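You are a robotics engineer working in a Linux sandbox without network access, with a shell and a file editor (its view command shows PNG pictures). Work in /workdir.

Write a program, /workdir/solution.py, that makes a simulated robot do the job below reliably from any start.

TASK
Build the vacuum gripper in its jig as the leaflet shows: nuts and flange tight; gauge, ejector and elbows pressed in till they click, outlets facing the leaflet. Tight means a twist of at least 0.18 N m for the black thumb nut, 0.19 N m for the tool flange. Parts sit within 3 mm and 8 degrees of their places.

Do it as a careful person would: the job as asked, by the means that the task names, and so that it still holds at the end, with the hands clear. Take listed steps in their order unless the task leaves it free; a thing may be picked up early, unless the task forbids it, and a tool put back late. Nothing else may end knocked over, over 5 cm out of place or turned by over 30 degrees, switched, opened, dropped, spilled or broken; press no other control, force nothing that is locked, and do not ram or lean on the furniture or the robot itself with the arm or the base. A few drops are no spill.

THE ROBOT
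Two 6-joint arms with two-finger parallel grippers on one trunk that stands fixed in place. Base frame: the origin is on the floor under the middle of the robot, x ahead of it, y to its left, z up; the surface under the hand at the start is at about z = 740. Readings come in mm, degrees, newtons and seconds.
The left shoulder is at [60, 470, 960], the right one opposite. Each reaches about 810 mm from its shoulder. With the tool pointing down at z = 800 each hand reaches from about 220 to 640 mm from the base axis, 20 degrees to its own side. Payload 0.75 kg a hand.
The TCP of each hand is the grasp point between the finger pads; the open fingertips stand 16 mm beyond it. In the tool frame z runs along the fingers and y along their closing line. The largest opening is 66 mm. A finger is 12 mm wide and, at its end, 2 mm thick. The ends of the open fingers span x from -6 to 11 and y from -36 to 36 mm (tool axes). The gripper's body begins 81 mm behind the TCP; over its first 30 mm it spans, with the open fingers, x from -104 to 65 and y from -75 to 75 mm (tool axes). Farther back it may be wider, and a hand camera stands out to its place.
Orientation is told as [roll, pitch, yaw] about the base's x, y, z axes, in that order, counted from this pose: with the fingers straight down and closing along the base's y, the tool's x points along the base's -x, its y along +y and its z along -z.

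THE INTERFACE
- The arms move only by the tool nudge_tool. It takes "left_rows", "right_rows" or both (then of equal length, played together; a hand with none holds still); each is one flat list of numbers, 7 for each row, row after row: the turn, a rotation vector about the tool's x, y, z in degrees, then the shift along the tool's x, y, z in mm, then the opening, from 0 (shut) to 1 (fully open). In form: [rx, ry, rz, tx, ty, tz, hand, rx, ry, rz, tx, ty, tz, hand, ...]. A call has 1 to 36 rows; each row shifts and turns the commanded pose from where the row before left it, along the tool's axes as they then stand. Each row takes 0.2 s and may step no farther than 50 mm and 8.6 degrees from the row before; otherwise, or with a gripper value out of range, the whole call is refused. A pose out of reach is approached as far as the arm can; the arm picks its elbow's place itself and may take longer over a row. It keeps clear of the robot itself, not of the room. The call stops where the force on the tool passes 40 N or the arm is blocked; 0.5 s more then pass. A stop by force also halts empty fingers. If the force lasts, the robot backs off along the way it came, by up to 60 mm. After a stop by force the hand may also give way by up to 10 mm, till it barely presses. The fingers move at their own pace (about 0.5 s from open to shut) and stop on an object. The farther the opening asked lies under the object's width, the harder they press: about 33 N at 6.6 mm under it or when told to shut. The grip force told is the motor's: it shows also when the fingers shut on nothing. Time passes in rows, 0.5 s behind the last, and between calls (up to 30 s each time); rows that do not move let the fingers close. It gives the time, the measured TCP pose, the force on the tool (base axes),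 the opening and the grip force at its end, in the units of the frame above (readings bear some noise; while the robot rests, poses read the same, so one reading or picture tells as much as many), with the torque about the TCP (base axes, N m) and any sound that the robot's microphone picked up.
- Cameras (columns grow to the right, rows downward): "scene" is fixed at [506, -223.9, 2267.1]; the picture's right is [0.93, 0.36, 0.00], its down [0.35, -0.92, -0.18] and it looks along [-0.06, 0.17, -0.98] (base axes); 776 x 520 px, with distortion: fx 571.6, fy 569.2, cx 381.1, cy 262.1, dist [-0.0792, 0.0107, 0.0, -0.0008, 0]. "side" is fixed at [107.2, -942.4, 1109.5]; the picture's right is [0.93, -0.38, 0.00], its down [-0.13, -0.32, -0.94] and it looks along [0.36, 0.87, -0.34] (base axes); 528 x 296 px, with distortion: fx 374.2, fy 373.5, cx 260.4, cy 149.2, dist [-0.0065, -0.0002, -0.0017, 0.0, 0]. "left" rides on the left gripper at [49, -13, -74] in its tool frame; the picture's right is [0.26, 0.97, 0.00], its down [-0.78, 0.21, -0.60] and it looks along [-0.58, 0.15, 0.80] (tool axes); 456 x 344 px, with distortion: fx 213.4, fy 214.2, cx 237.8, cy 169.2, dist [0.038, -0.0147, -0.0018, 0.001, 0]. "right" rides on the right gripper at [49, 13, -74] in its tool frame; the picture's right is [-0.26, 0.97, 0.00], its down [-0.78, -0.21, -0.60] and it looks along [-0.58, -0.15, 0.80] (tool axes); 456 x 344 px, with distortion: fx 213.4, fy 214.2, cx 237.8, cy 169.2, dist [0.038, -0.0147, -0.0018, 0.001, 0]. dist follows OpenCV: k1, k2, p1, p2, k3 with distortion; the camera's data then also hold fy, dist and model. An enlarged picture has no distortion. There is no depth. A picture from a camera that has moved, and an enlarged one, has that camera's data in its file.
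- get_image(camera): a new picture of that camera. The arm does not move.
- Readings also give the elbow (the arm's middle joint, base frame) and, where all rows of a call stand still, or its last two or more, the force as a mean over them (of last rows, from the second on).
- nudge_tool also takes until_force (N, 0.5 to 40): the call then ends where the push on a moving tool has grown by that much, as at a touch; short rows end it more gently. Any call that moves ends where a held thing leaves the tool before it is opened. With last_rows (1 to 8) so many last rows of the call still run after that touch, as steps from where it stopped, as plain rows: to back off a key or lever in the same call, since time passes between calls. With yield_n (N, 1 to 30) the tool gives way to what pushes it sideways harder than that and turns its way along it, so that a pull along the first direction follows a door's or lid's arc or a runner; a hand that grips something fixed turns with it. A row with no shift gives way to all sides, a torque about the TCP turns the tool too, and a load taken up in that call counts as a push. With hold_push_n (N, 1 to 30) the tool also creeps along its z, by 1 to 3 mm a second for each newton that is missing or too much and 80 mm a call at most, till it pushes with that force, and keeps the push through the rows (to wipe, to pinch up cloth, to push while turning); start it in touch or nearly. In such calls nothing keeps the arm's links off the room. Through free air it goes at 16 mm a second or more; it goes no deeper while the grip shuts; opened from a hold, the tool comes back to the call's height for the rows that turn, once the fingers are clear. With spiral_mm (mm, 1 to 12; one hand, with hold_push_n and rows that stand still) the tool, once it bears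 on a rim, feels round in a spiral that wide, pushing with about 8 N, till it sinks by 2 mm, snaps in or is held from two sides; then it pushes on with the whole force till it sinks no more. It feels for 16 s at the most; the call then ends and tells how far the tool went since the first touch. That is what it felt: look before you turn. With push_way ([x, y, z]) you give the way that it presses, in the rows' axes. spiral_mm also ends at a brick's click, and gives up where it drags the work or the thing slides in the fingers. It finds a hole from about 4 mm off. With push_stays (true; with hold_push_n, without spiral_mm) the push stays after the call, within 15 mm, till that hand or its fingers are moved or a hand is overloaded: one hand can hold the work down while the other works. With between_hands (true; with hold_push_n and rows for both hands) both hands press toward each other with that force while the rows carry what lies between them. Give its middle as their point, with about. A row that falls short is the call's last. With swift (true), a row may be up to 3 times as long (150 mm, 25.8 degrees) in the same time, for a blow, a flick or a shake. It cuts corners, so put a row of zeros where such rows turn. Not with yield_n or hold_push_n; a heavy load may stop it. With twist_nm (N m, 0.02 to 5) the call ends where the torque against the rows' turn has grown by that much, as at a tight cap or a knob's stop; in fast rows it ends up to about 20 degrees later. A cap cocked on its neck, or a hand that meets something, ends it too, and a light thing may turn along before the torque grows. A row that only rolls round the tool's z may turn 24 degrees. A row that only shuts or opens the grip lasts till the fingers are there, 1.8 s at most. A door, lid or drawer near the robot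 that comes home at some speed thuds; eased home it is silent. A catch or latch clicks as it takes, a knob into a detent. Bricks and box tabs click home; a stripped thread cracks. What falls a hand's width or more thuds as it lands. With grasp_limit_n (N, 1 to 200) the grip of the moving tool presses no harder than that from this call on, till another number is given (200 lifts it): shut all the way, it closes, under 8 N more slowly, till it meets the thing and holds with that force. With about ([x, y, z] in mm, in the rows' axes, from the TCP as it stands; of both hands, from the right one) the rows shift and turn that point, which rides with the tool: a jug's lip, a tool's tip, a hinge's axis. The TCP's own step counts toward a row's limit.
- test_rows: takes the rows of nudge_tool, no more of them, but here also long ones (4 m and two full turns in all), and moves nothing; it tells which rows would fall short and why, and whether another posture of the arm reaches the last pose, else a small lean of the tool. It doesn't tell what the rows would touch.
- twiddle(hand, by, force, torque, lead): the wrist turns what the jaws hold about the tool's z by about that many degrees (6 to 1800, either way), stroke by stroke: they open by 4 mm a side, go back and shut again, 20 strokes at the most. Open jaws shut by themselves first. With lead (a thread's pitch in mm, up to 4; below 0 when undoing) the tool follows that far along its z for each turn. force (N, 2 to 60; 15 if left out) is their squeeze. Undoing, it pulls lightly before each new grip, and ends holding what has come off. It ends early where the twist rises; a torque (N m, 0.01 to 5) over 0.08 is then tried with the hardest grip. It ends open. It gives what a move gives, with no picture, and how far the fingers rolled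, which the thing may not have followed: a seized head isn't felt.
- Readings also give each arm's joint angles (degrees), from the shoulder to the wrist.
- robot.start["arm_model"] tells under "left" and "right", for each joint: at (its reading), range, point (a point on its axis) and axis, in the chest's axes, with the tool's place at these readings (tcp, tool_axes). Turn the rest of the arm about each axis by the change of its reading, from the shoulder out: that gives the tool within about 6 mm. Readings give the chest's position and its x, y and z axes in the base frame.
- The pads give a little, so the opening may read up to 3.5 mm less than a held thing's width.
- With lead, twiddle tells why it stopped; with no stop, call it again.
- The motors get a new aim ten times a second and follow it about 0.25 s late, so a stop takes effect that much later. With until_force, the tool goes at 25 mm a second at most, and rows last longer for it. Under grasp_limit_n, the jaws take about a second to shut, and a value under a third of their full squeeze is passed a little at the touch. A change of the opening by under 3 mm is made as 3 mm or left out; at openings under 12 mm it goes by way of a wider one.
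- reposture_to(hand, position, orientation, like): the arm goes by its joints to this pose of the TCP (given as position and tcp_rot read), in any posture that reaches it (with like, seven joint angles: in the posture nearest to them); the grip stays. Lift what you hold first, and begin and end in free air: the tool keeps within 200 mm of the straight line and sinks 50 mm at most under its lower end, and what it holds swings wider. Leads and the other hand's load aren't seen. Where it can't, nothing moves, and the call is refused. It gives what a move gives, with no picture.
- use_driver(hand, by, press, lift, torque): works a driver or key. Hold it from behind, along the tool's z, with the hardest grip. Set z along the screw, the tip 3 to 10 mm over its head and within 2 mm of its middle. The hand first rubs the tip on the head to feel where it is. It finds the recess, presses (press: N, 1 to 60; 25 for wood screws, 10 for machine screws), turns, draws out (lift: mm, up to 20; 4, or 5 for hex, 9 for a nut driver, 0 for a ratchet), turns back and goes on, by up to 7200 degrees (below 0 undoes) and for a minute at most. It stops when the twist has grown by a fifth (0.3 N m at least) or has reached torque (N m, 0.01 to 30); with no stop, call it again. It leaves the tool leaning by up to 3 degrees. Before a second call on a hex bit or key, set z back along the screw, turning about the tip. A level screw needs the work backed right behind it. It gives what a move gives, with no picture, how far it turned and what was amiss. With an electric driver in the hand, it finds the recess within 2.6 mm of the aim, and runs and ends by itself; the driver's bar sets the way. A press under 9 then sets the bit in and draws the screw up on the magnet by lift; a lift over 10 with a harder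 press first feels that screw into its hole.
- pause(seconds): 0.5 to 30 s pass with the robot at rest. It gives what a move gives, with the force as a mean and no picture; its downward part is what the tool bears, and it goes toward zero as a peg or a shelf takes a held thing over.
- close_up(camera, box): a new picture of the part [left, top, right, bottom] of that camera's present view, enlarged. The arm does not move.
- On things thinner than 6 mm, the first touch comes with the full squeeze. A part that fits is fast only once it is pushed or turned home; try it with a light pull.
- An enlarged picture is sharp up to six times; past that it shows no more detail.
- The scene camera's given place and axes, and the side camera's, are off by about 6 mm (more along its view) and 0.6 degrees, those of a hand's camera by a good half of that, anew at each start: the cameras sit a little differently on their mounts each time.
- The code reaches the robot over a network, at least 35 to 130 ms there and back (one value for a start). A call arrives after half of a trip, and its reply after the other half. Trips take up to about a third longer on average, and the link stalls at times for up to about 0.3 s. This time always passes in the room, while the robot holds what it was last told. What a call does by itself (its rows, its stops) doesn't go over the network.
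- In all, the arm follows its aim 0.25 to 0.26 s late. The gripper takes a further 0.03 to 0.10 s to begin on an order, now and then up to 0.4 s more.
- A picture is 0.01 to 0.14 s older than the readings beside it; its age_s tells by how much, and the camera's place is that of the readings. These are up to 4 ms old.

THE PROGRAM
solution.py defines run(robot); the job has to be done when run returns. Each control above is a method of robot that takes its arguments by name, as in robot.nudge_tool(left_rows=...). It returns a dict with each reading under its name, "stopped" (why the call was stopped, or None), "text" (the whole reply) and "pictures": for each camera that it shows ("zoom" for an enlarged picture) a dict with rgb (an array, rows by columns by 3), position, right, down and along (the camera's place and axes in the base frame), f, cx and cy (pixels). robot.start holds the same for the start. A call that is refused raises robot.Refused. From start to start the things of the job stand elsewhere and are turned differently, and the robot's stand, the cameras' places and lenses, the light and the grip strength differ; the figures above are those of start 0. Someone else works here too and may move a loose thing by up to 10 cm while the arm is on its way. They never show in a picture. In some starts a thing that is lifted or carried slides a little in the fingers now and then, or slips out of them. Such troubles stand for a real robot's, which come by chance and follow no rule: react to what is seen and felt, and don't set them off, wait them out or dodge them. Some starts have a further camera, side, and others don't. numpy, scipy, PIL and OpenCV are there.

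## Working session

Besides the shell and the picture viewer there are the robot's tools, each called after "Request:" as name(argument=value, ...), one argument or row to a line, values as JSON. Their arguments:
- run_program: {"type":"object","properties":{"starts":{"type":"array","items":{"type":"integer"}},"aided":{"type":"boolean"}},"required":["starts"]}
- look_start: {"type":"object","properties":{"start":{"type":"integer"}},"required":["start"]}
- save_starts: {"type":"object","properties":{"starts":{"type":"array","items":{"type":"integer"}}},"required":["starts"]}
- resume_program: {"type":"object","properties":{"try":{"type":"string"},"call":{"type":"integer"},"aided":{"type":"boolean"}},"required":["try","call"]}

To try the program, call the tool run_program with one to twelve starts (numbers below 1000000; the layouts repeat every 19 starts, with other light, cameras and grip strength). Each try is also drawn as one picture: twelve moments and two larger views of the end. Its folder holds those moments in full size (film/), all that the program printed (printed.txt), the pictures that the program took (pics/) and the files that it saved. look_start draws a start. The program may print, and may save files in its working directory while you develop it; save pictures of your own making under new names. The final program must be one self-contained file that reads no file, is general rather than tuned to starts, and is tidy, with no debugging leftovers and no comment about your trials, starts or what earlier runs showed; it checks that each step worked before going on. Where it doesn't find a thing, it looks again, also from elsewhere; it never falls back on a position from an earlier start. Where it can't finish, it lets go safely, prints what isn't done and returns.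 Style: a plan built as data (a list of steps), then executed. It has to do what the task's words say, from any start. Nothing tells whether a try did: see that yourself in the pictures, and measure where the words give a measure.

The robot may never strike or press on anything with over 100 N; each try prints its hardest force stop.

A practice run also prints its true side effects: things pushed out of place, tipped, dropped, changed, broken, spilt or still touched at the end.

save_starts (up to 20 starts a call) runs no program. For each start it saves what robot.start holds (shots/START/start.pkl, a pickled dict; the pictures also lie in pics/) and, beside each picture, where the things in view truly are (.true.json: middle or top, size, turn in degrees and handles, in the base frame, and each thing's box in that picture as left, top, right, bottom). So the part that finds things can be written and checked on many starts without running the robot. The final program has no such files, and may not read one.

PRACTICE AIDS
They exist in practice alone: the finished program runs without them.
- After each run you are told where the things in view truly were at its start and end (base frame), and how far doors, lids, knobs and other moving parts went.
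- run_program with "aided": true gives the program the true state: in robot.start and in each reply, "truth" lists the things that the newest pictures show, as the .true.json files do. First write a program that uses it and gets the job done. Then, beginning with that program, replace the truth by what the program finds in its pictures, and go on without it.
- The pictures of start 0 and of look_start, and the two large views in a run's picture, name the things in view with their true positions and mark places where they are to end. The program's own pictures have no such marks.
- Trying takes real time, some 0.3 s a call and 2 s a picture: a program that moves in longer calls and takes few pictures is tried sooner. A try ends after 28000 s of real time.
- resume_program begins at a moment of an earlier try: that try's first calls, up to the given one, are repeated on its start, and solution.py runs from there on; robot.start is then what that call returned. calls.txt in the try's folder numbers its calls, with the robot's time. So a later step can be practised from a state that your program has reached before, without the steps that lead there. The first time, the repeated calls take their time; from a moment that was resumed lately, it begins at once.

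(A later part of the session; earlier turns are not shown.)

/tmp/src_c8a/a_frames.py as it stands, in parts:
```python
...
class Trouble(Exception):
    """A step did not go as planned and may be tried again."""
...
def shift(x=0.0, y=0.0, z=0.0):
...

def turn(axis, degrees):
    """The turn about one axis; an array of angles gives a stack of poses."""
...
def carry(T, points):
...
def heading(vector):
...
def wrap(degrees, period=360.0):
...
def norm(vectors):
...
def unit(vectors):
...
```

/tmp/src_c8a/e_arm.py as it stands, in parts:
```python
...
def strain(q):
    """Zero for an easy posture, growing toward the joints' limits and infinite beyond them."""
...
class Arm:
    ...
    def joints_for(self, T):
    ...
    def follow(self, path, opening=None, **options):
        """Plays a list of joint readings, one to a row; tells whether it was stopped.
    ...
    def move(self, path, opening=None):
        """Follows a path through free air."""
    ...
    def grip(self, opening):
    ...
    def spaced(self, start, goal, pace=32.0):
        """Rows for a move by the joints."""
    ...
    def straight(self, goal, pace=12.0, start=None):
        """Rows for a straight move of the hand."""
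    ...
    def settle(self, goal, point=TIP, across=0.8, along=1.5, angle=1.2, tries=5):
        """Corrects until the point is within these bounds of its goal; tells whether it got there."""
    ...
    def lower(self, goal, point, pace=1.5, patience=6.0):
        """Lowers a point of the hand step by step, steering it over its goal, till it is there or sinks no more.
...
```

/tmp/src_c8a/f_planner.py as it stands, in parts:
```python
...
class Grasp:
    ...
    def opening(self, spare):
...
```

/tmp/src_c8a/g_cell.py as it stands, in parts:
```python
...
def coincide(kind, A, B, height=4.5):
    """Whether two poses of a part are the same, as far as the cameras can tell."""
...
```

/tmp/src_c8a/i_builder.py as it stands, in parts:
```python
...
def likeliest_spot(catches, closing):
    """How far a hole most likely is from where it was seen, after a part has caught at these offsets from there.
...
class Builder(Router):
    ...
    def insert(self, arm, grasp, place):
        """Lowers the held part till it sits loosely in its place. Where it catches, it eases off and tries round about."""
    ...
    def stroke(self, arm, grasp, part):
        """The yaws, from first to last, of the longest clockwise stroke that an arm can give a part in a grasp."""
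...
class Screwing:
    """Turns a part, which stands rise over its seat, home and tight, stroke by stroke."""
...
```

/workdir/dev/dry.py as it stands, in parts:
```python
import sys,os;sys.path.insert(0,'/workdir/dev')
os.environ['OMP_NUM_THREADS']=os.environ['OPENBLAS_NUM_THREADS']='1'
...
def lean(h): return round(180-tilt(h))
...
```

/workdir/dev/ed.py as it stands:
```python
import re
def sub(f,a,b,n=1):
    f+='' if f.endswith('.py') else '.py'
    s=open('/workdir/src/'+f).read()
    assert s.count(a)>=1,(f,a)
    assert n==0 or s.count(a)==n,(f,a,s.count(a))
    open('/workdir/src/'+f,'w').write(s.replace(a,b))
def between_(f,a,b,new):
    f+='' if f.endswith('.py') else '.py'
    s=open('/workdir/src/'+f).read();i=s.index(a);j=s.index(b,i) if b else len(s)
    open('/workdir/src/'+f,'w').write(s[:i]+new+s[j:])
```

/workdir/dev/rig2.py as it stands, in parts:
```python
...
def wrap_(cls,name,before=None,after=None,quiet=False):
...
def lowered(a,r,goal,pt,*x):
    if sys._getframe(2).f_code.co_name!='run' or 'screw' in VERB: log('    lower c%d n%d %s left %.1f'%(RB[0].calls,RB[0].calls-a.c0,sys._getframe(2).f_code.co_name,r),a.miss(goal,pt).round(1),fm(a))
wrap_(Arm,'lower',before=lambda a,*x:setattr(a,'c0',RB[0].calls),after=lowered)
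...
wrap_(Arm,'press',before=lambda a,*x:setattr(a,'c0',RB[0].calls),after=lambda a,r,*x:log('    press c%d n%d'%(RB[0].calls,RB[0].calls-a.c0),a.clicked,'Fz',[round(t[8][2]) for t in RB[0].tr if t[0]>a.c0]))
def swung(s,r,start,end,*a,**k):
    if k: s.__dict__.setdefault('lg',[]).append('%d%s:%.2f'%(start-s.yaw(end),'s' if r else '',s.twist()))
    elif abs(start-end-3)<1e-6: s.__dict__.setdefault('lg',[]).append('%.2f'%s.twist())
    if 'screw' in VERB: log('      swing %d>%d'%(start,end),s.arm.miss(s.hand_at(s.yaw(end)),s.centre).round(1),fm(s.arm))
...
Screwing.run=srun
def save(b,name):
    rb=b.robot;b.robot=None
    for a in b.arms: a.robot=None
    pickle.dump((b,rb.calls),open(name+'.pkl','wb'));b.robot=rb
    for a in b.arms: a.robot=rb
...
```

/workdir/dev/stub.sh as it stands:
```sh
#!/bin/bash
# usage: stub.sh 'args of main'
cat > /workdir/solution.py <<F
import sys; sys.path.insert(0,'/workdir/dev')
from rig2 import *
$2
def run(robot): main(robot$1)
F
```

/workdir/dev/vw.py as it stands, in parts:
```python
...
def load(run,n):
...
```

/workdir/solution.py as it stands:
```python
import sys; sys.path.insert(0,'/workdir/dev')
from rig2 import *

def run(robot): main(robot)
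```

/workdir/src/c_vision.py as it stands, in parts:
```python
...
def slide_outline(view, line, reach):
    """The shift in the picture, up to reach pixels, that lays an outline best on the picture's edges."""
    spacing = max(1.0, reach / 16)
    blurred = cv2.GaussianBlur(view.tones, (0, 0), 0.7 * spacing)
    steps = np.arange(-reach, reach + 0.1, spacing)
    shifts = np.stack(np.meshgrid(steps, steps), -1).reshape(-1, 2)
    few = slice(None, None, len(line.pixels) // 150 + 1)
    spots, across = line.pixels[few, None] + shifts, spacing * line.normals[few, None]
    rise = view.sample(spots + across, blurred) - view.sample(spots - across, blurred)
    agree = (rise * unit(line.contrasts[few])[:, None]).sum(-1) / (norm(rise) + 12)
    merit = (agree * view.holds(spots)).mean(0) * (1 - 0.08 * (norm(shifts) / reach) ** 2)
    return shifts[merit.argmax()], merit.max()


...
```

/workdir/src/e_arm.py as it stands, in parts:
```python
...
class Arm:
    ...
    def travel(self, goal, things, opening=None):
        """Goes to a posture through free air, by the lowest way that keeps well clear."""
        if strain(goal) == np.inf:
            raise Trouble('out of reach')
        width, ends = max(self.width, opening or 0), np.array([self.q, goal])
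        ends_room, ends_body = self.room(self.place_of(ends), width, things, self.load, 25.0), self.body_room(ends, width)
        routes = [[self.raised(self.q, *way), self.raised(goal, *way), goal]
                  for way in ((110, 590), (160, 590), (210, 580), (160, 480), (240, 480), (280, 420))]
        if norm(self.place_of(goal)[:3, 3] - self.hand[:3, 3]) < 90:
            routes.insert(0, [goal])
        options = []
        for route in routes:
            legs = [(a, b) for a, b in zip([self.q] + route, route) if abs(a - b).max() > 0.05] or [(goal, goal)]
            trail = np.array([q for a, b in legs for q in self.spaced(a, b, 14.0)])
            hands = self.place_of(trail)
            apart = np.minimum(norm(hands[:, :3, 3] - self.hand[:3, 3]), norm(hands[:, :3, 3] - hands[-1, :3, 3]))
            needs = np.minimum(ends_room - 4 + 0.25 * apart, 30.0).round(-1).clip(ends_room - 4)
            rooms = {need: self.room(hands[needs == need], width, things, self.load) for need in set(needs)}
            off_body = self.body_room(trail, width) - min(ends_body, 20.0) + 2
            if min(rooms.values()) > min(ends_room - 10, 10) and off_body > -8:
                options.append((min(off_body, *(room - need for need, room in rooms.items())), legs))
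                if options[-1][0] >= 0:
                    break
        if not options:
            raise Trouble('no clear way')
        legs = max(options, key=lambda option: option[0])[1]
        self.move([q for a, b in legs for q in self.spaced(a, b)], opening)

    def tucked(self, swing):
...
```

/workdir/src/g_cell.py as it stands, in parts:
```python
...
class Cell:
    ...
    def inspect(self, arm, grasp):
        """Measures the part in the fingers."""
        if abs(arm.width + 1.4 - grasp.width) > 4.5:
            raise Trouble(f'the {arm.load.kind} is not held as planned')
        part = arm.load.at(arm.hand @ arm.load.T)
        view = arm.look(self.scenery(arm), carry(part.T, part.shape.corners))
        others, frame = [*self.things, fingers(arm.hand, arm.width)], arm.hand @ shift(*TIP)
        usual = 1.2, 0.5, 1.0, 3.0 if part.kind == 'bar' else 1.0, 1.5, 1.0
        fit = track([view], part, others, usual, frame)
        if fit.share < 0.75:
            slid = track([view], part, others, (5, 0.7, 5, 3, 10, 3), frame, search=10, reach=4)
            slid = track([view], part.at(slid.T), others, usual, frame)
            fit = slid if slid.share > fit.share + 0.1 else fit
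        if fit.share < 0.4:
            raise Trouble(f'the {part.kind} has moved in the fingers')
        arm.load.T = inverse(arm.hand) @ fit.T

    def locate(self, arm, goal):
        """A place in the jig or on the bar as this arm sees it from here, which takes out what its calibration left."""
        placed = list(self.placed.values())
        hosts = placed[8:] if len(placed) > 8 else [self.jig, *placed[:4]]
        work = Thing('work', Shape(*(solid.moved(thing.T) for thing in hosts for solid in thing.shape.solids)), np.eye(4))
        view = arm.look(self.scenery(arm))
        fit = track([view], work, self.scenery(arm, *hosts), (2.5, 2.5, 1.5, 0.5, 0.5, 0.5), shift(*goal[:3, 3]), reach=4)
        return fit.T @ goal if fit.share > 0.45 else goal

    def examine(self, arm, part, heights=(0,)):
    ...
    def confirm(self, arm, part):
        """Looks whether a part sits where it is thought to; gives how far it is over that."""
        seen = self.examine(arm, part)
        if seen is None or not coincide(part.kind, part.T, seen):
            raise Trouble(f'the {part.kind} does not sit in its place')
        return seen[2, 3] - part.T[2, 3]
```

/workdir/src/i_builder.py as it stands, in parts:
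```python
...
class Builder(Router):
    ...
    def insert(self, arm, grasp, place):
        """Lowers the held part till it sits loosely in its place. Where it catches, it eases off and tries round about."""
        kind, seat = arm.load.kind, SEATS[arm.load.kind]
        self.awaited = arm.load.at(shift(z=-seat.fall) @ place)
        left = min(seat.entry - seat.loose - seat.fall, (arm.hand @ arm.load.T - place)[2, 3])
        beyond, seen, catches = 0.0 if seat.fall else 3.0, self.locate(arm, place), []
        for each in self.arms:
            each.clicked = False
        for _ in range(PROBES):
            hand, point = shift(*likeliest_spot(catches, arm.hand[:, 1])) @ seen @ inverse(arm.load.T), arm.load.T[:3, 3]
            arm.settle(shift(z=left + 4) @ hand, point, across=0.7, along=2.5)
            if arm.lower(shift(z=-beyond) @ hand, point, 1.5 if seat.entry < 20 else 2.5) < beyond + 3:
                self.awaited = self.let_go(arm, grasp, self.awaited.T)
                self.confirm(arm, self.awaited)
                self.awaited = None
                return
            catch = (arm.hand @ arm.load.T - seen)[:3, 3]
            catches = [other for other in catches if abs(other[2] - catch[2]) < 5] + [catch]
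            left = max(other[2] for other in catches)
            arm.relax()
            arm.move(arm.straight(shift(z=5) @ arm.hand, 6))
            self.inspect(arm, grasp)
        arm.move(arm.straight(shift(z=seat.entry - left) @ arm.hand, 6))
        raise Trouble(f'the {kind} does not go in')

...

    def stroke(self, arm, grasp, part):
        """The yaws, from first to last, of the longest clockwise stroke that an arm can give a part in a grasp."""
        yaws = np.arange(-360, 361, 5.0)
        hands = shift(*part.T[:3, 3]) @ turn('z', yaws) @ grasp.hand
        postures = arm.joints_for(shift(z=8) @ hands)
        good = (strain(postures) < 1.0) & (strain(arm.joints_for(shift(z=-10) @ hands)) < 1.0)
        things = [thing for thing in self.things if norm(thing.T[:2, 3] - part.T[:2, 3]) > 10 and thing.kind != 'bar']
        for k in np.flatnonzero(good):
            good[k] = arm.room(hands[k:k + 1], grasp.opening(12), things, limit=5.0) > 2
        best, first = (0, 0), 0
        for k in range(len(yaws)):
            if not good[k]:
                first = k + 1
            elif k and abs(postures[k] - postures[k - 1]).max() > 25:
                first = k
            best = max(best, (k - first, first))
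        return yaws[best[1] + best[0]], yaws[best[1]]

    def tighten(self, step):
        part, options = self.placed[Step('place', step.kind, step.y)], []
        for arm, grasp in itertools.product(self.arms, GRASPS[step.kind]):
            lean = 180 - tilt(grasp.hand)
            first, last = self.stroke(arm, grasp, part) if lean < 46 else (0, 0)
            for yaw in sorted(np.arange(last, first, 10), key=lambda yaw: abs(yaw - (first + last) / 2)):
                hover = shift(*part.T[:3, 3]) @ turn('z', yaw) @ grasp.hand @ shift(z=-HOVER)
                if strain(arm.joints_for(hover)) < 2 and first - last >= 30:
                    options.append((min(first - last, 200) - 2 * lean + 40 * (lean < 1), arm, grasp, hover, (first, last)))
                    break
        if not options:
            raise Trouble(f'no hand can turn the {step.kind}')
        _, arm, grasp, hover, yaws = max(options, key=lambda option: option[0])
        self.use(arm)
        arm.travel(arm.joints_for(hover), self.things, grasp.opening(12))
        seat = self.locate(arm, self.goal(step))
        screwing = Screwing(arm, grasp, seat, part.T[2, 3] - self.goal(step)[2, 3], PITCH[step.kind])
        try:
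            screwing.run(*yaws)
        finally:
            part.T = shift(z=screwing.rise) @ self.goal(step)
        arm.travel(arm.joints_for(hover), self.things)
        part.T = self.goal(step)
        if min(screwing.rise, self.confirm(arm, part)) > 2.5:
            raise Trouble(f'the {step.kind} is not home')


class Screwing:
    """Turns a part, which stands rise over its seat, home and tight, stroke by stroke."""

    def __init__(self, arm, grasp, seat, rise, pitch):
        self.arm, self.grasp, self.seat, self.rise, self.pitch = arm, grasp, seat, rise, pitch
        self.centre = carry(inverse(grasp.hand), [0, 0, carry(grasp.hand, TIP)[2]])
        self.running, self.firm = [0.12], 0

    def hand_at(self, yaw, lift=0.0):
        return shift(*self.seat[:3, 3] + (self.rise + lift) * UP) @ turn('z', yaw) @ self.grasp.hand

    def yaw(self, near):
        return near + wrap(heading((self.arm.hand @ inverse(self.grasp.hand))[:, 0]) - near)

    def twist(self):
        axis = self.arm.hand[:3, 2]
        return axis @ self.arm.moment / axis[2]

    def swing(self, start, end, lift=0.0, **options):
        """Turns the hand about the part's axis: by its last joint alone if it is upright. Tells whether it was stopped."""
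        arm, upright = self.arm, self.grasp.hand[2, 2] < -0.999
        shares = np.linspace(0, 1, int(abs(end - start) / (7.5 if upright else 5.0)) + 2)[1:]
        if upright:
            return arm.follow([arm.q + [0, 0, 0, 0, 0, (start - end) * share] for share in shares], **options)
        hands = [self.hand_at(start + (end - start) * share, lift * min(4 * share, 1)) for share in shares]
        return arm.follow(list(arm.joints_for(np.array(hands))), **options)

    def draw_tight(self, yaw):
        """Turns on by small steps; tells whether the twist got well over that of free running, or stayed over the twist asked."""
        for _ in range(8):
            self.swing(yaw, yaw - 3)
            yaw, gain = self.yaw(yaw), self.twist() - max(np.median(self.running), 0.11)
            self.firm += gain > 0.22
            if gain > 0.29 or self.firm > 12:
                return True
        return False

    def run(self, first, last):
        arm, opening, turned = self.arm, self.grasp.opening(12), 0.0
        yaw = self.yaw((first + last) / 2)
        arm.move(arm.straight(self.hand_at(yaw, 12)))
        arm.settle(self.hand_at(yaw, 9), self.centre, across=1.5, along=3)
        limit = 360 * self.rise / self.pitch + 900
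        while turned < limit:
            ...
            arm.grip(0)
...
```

```bash
cd /workdir; cat > /tmp/e2.py <<'E'
import sys;sys.path.insert(0,'/workdir/dev')
from ed import *
sub('c_vision','''    """The shift in the picture, up to reach pixels, that lays an outline best on the picture's edges."""
    spacing = max(1.0, reach / 16)
    blurred = cv2.GaussianBlur(view.tones, (0, 0), 0.7 * spacing)
''','''    """The shift, up to reach pixels, that lays an outline best on the picture's edges. Hue counts more than shade."""
    spacing, stress = max(1.0, reach / 16), np.float32([0.45, 1, 1])
    blurred = cv2.GaussianBlur(view.tones, (0, 0), 0.7 * spacing) * stress
''')
sub('c_vision',"unit(line.contrasts[few])[:, None]).sum(-1) / (norm(rise) + 12)","unit(line.contrasts[few] * stress)[:, None]).sum(-1) / (norm(rise) + 10)")
sub('g_cell',"        if fit.share < 0.4:\n","        if fit.share < 0.35:\n")
sub('g_cell',"""        return fit.T @ goal if fit.share > 0.45 else goal
""","""        if fit.count > 40 and fit.share < 0.3:
            raise Trouble('the work does not stand in the jig')
        return fit.T @ goal if fit.share > 0.45 else goal
""")
sub('g_cell',"not coincide(part.kind, part.T, seen):","not coincide(part.kind, part.T, seen, 6.0):")
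sub('e_arm',"""        self.move([q for a, b in legs for q in self.spaced(a, b)], opening)
""","""        self.move([q for a, b in legs for q in self.spaced(a, b, 32.0 if min(a[2], b[2]) > 40 else 15.0)], opening)
""")
sub('e_arm','''"""Goes to a posture through free air, by the lowest way that keeps well clear."""''','''"""Goes to a posture through free air, by the lowest way that keeps well clear, and slowly with the arm stretched."""''')
sub('i_builder',"""            hand, point = shift(*likeliest_spot(catches, arm.hand[:, 1])) @ seen @ inverse(arm.load.T), arm.load.T[:3, 3]
""","""            spot = likeliest_spot(catches, arm.hand[:, 1])
            hand, point = shift(*spot) @ seen @ inverse(arm.load.T), arm.load.T[:3, 3]
""")
sub('i_builder',"""            catch = (arm.hand @ arm.load.T - seen)[:3, 3]
""","""            catch = (arm.hand @ arm.load.T - seen)[:3, 3]
            catch[:2] = (catch[:2] + spot) / 2
""")
sub('i_builder',"def stroke(self, arm, grasp, part):","def stroke(self, arm, grasp, part, most_strain):")
sub('i_builder',"""        good = (strain(postures) < 1.0) & (strain(arm.joints_for(shift(z=-10) @ hands)) < 1.0)
""","""        good = np.maximum(strain(postures), strain(arm.joints_for(shift(z=-10) @ hands))) < most_strain
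""")
sub('i_builder',"""        for arm, grasp in itertools.product(self.arms, GRASPS[step.kind]):
""","""        for arm, grasp, most_strain in itertools.product(self.arms, GRASPS[step.kind], (0.45, 1.0)):
""")
sub('i_builder',"self.stroke(arm, grasp, part) if","self.stroke(arm, grasp, part, most_strain) if")
sub('i_builder',"""                    options.append((min(first - last, 200) - 2 * lean + 40 * (lean < 1), arm, grasp, hover, (first, last)))
""","""                    merit = min(first - last, 200) - 2 * lean + 40 * (lean < 1) - 250 * most_strain
                    options.append((merit, arm, grasp, hover, (first, last)))
""")
between_('i_builder','class Screwing:','','''class Screwing:
    """Turns a part, which stands rise over its seat, home and tight, stroke by stroke."""

    def __init__(self, arm, grasp, seat, rise, pitch):
        self.arm, self.grasp, self.seat, self.pitch = arm, grasp, seat, pitch
        self.centre = carry(inverse(grasp.hand), [0, 0, carry(grasp.hand, TIP)[2]])
        self.upright = grasp.hand[2, 2] < -0.999
        self.pace = 7.5 if self.upright else 5.0
        self.yaw, self.to_go = 0.0, 360 * rise / pitch
        self.free_twists, self.firm_steps = [0.12], 0

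    @property
    def rise(self):
        return max(self.to_go, 0) * self.pitch / 360

    def hand_at(self, yaw, lift=0.0):
        return shift(*self.seat[:3, 3] + (self.rise + lift) * UP) @ turn('z', yaw) @ self.grasp.hand

    def read_yaw(self, near):
        self.yaw = near + wrap(heading((self.arm.hand @ inverse(self.grasp.hand))[:, 0]) - near)

    def twist(self):
        axis = self.arm.hand[:3, 2]
        return axis @ self.arm.moment / axis[2]

    def gain(self):
        """How far the twist is over that of free running, which is mostly the wrist's own friction."""
        return self.twist() - max(np.median(self.free_twists), 0.11)

    def swing(self, end, pace, lift=0.0, **options):
        """Turns the hand about the part's axis: by its last joint alone if it is upright. Tells whether it was stopped."""
        arm, start = self.arm, self.yaw
        shares = np.linspace(0, 1, int(abs(end - start) / pace) + 2)[1:]
        if self.upright:
            path = [arm.q + [0, 0, 0, 0, 0, (start - end) * share] for share in shares]
        else:
            path = arm.joints_for(np.array([self.hand_at(start + (end - start) * k, lift * min(4 * k, 1)) for k in shares]))
        stopped = arm.follow(list(path), **options)
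        self.read_yaw((start + end) / 2)
        self.to_go -= (start - self.yaw) * (arm.opening == 0)
        return stopped

    def check_grip(self):
        if abs(self.arm.width + 1.4 - self.grasp.width) > 4.5:
            raise Trouble('the fingers do not hold what they are to turn')

    def take_hold(self, yaw):
        self.swing(yaw, self.pace, lift=5.0)
        self.arm.excess = np.zeros(6)
        self.arm.lower(self.hand_at(yaw, 0.5), self.centre, 3.0)
        self.arm.settle(self.hand_at(yaw), self.centre, across=1.0, along=1.7, angle=2.0, tries=10)
        self.arm.grip(0)
        self.check_grip()
        self.read_yaw(yaw)

    def turn_on(self, last):
        """Turns the held part on to the last yaw, slowly where it is about to seat; tells whether it got tight."""
        for _ in range(10):
            if self.yaw < last + 6:
                break
            pace = self.pace if self.to_go > 80 else 2.5
            angle = min(self.yaw - last, 30 * pace, self.to_go - 60 if self.to_go > 80 else np.inf)
            stopped = self.swing(self.yaw - angle, pace, twist_nm=0.12)
            self.check_grip()
            if not stopped and self.gain() < 0.1:
                self.free_twists.append(self.twist())
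            elif self.draw_tight():
                return True
        return False

    def draw_tight(self):
        """Turns on by small steps; tells whether the twist got well over what is asked, or kept somewhat over it."""
        for _ in range(8):
            self.swing(self.yaw - 3, self.pace)
            self.firm_steps += self.gain() > 0.22
            if self.gain() > 0.29 or self.firm_steps > 12:
                return True
        return False

    def run(self, first, last):
        arm = self.arm
        self.read_yaw((first + last) / 2)
        arm.move(arm.straight(self.hand_at(self.yaw, 12)))
        arm.settle(self.hand_at(self.yaw, 9), self.centre, across=1.5, along=3)
        for _ in range(int((self.to_go + 900) / (first - last)) + 2):
            self.take_hold(first)
            tight = self.turn_on(last)
            arm.grip(self.grasp.opening(12))
            if tight:
                return arm.move(arm.straight(arm.hand @ shift(z=-30)))
        raise Trouble('it does not get tight')
''')
between_('../dev/rig2','def swung(','def save(','''def preswing(s,*a,**k): s.y0=s.yaw
def swung(s,r,end,pace,lift=0,**k):
    if k: s.__dict__.setdefault('lg',[]).append('%d%s:%.2f'%(s.y0-s.yaw,'s' if r else '',s.twist()))
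    elif not lift: s.__dict__.setdefault('lg',[]).append('%.2f'%s.twist())
wrap_(Screwing,'swing',before=preswing,after=swung)
_srun=Screwing.run
def srun(s,first,last):
    try: return _srun(s,first,last)
    finally: log('    screw',s.arm.side,lean(s.grasp.hand),first-last,'togo %d free %.2f'%(s.to_go,np.median(s.free_twists)),' '.join(s.__dict__.get('lg',[])[-14:]))
Screwing.run=srun
''')
sub('../dev/rig2',"co_name!='run' or","co_name!='take_hold' or")
E
python3 /tmp/e2.py; (for L in 0 1 2 3 4 5 6 7 8 9; do SEED=2 python3 dev/dry.py $L; done > /tmp/d0.txt 2>&1 &  for L in 10 11 12 13 14 15 16 17 18; do SEED=2 python3 dev/dry.py $L; done > /tmp/d1.txt 2>&1 ) & sleep 560; cat /tmp/d0.txt /tmp/d1.txt | python3 -c "
import sys
for l in sys.stdin:
    w=l.split();print(w[0],' '.join(x for x in w if x.startswith('t:')) if 'TROUBLE' not in l else l)"
```

```text
0 t:L12/155 t:L0/305 t:R0/305 t:L0/305 t:L0/305
1 t:R0/305 t:R12/155 t:R0/305 t:L0/305 t:R0/305
2 t:L12/155 t:L0/305 t:R0/305 t:L0/305 t:L0/305
3 t:L0/310 t:L0/305 t:R0/305 t:L0/305 t:L0/305
4 t:L12/140 t:L0/305 t:R0/305 t:L0/305 t:L0/305
5 t:L0/310 t:L0/305 t:L0/305 t:L0/305 t:L0/305
6 t:R12/155 t:L12/140 t:R0/305 t:L0/305 t:R22/105
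7 t:L12/145 t:L0/305 t:R0/310 t:L0/305 t:L0/305
8 t:L0/305 t:L0/305 t:R0/305 t:L0/305 t:L0/305
9 t:L22/115 t:L0/305 t:R0/305 t:L0/305 t:L12/150
10 t:R0/305 t:L0/305 t:R0/305 t:L0/305 t:L0/300
11 t:R12/145 t:L12/145 t:R0/310 t:L0/310 t:L22/100
12 t:L12/155 t:L0/305 t:R0/305 t:L0/305 t:L0/305
13 t:R33/125 t:L33/125 t:R0/295 t:L0/295 t:L33/80
14 t:L12/155 t:L0/305 t:R0/305 t:L0/305 t:L0/305
15 t:L12/170 t:L0/305 t:R12/130 t:L0/305 t:L0/305
16 t:L12/145 t:L0/305 t:R0/305 t:L0/305 t:L0/305
17 t:R0/305 t:L0/295 t:R0/305 t:L0/305 t:R0/305
```

```bash
cd /workdir; tail -1 /tmp/d1.txt | cut -c1-100; bash dev/stub.sh '' ''; rm -rf /tmp/src_c8b; cp -r src /tmp/src_c8b
```

```text
18 hops 23 calls 827 cpu 108 m:[ej 9.7R10>242,-168] pl[0.1R12] pl[0.1L12] pl[1.0R45] pl[0.0L0] sp[1.
```

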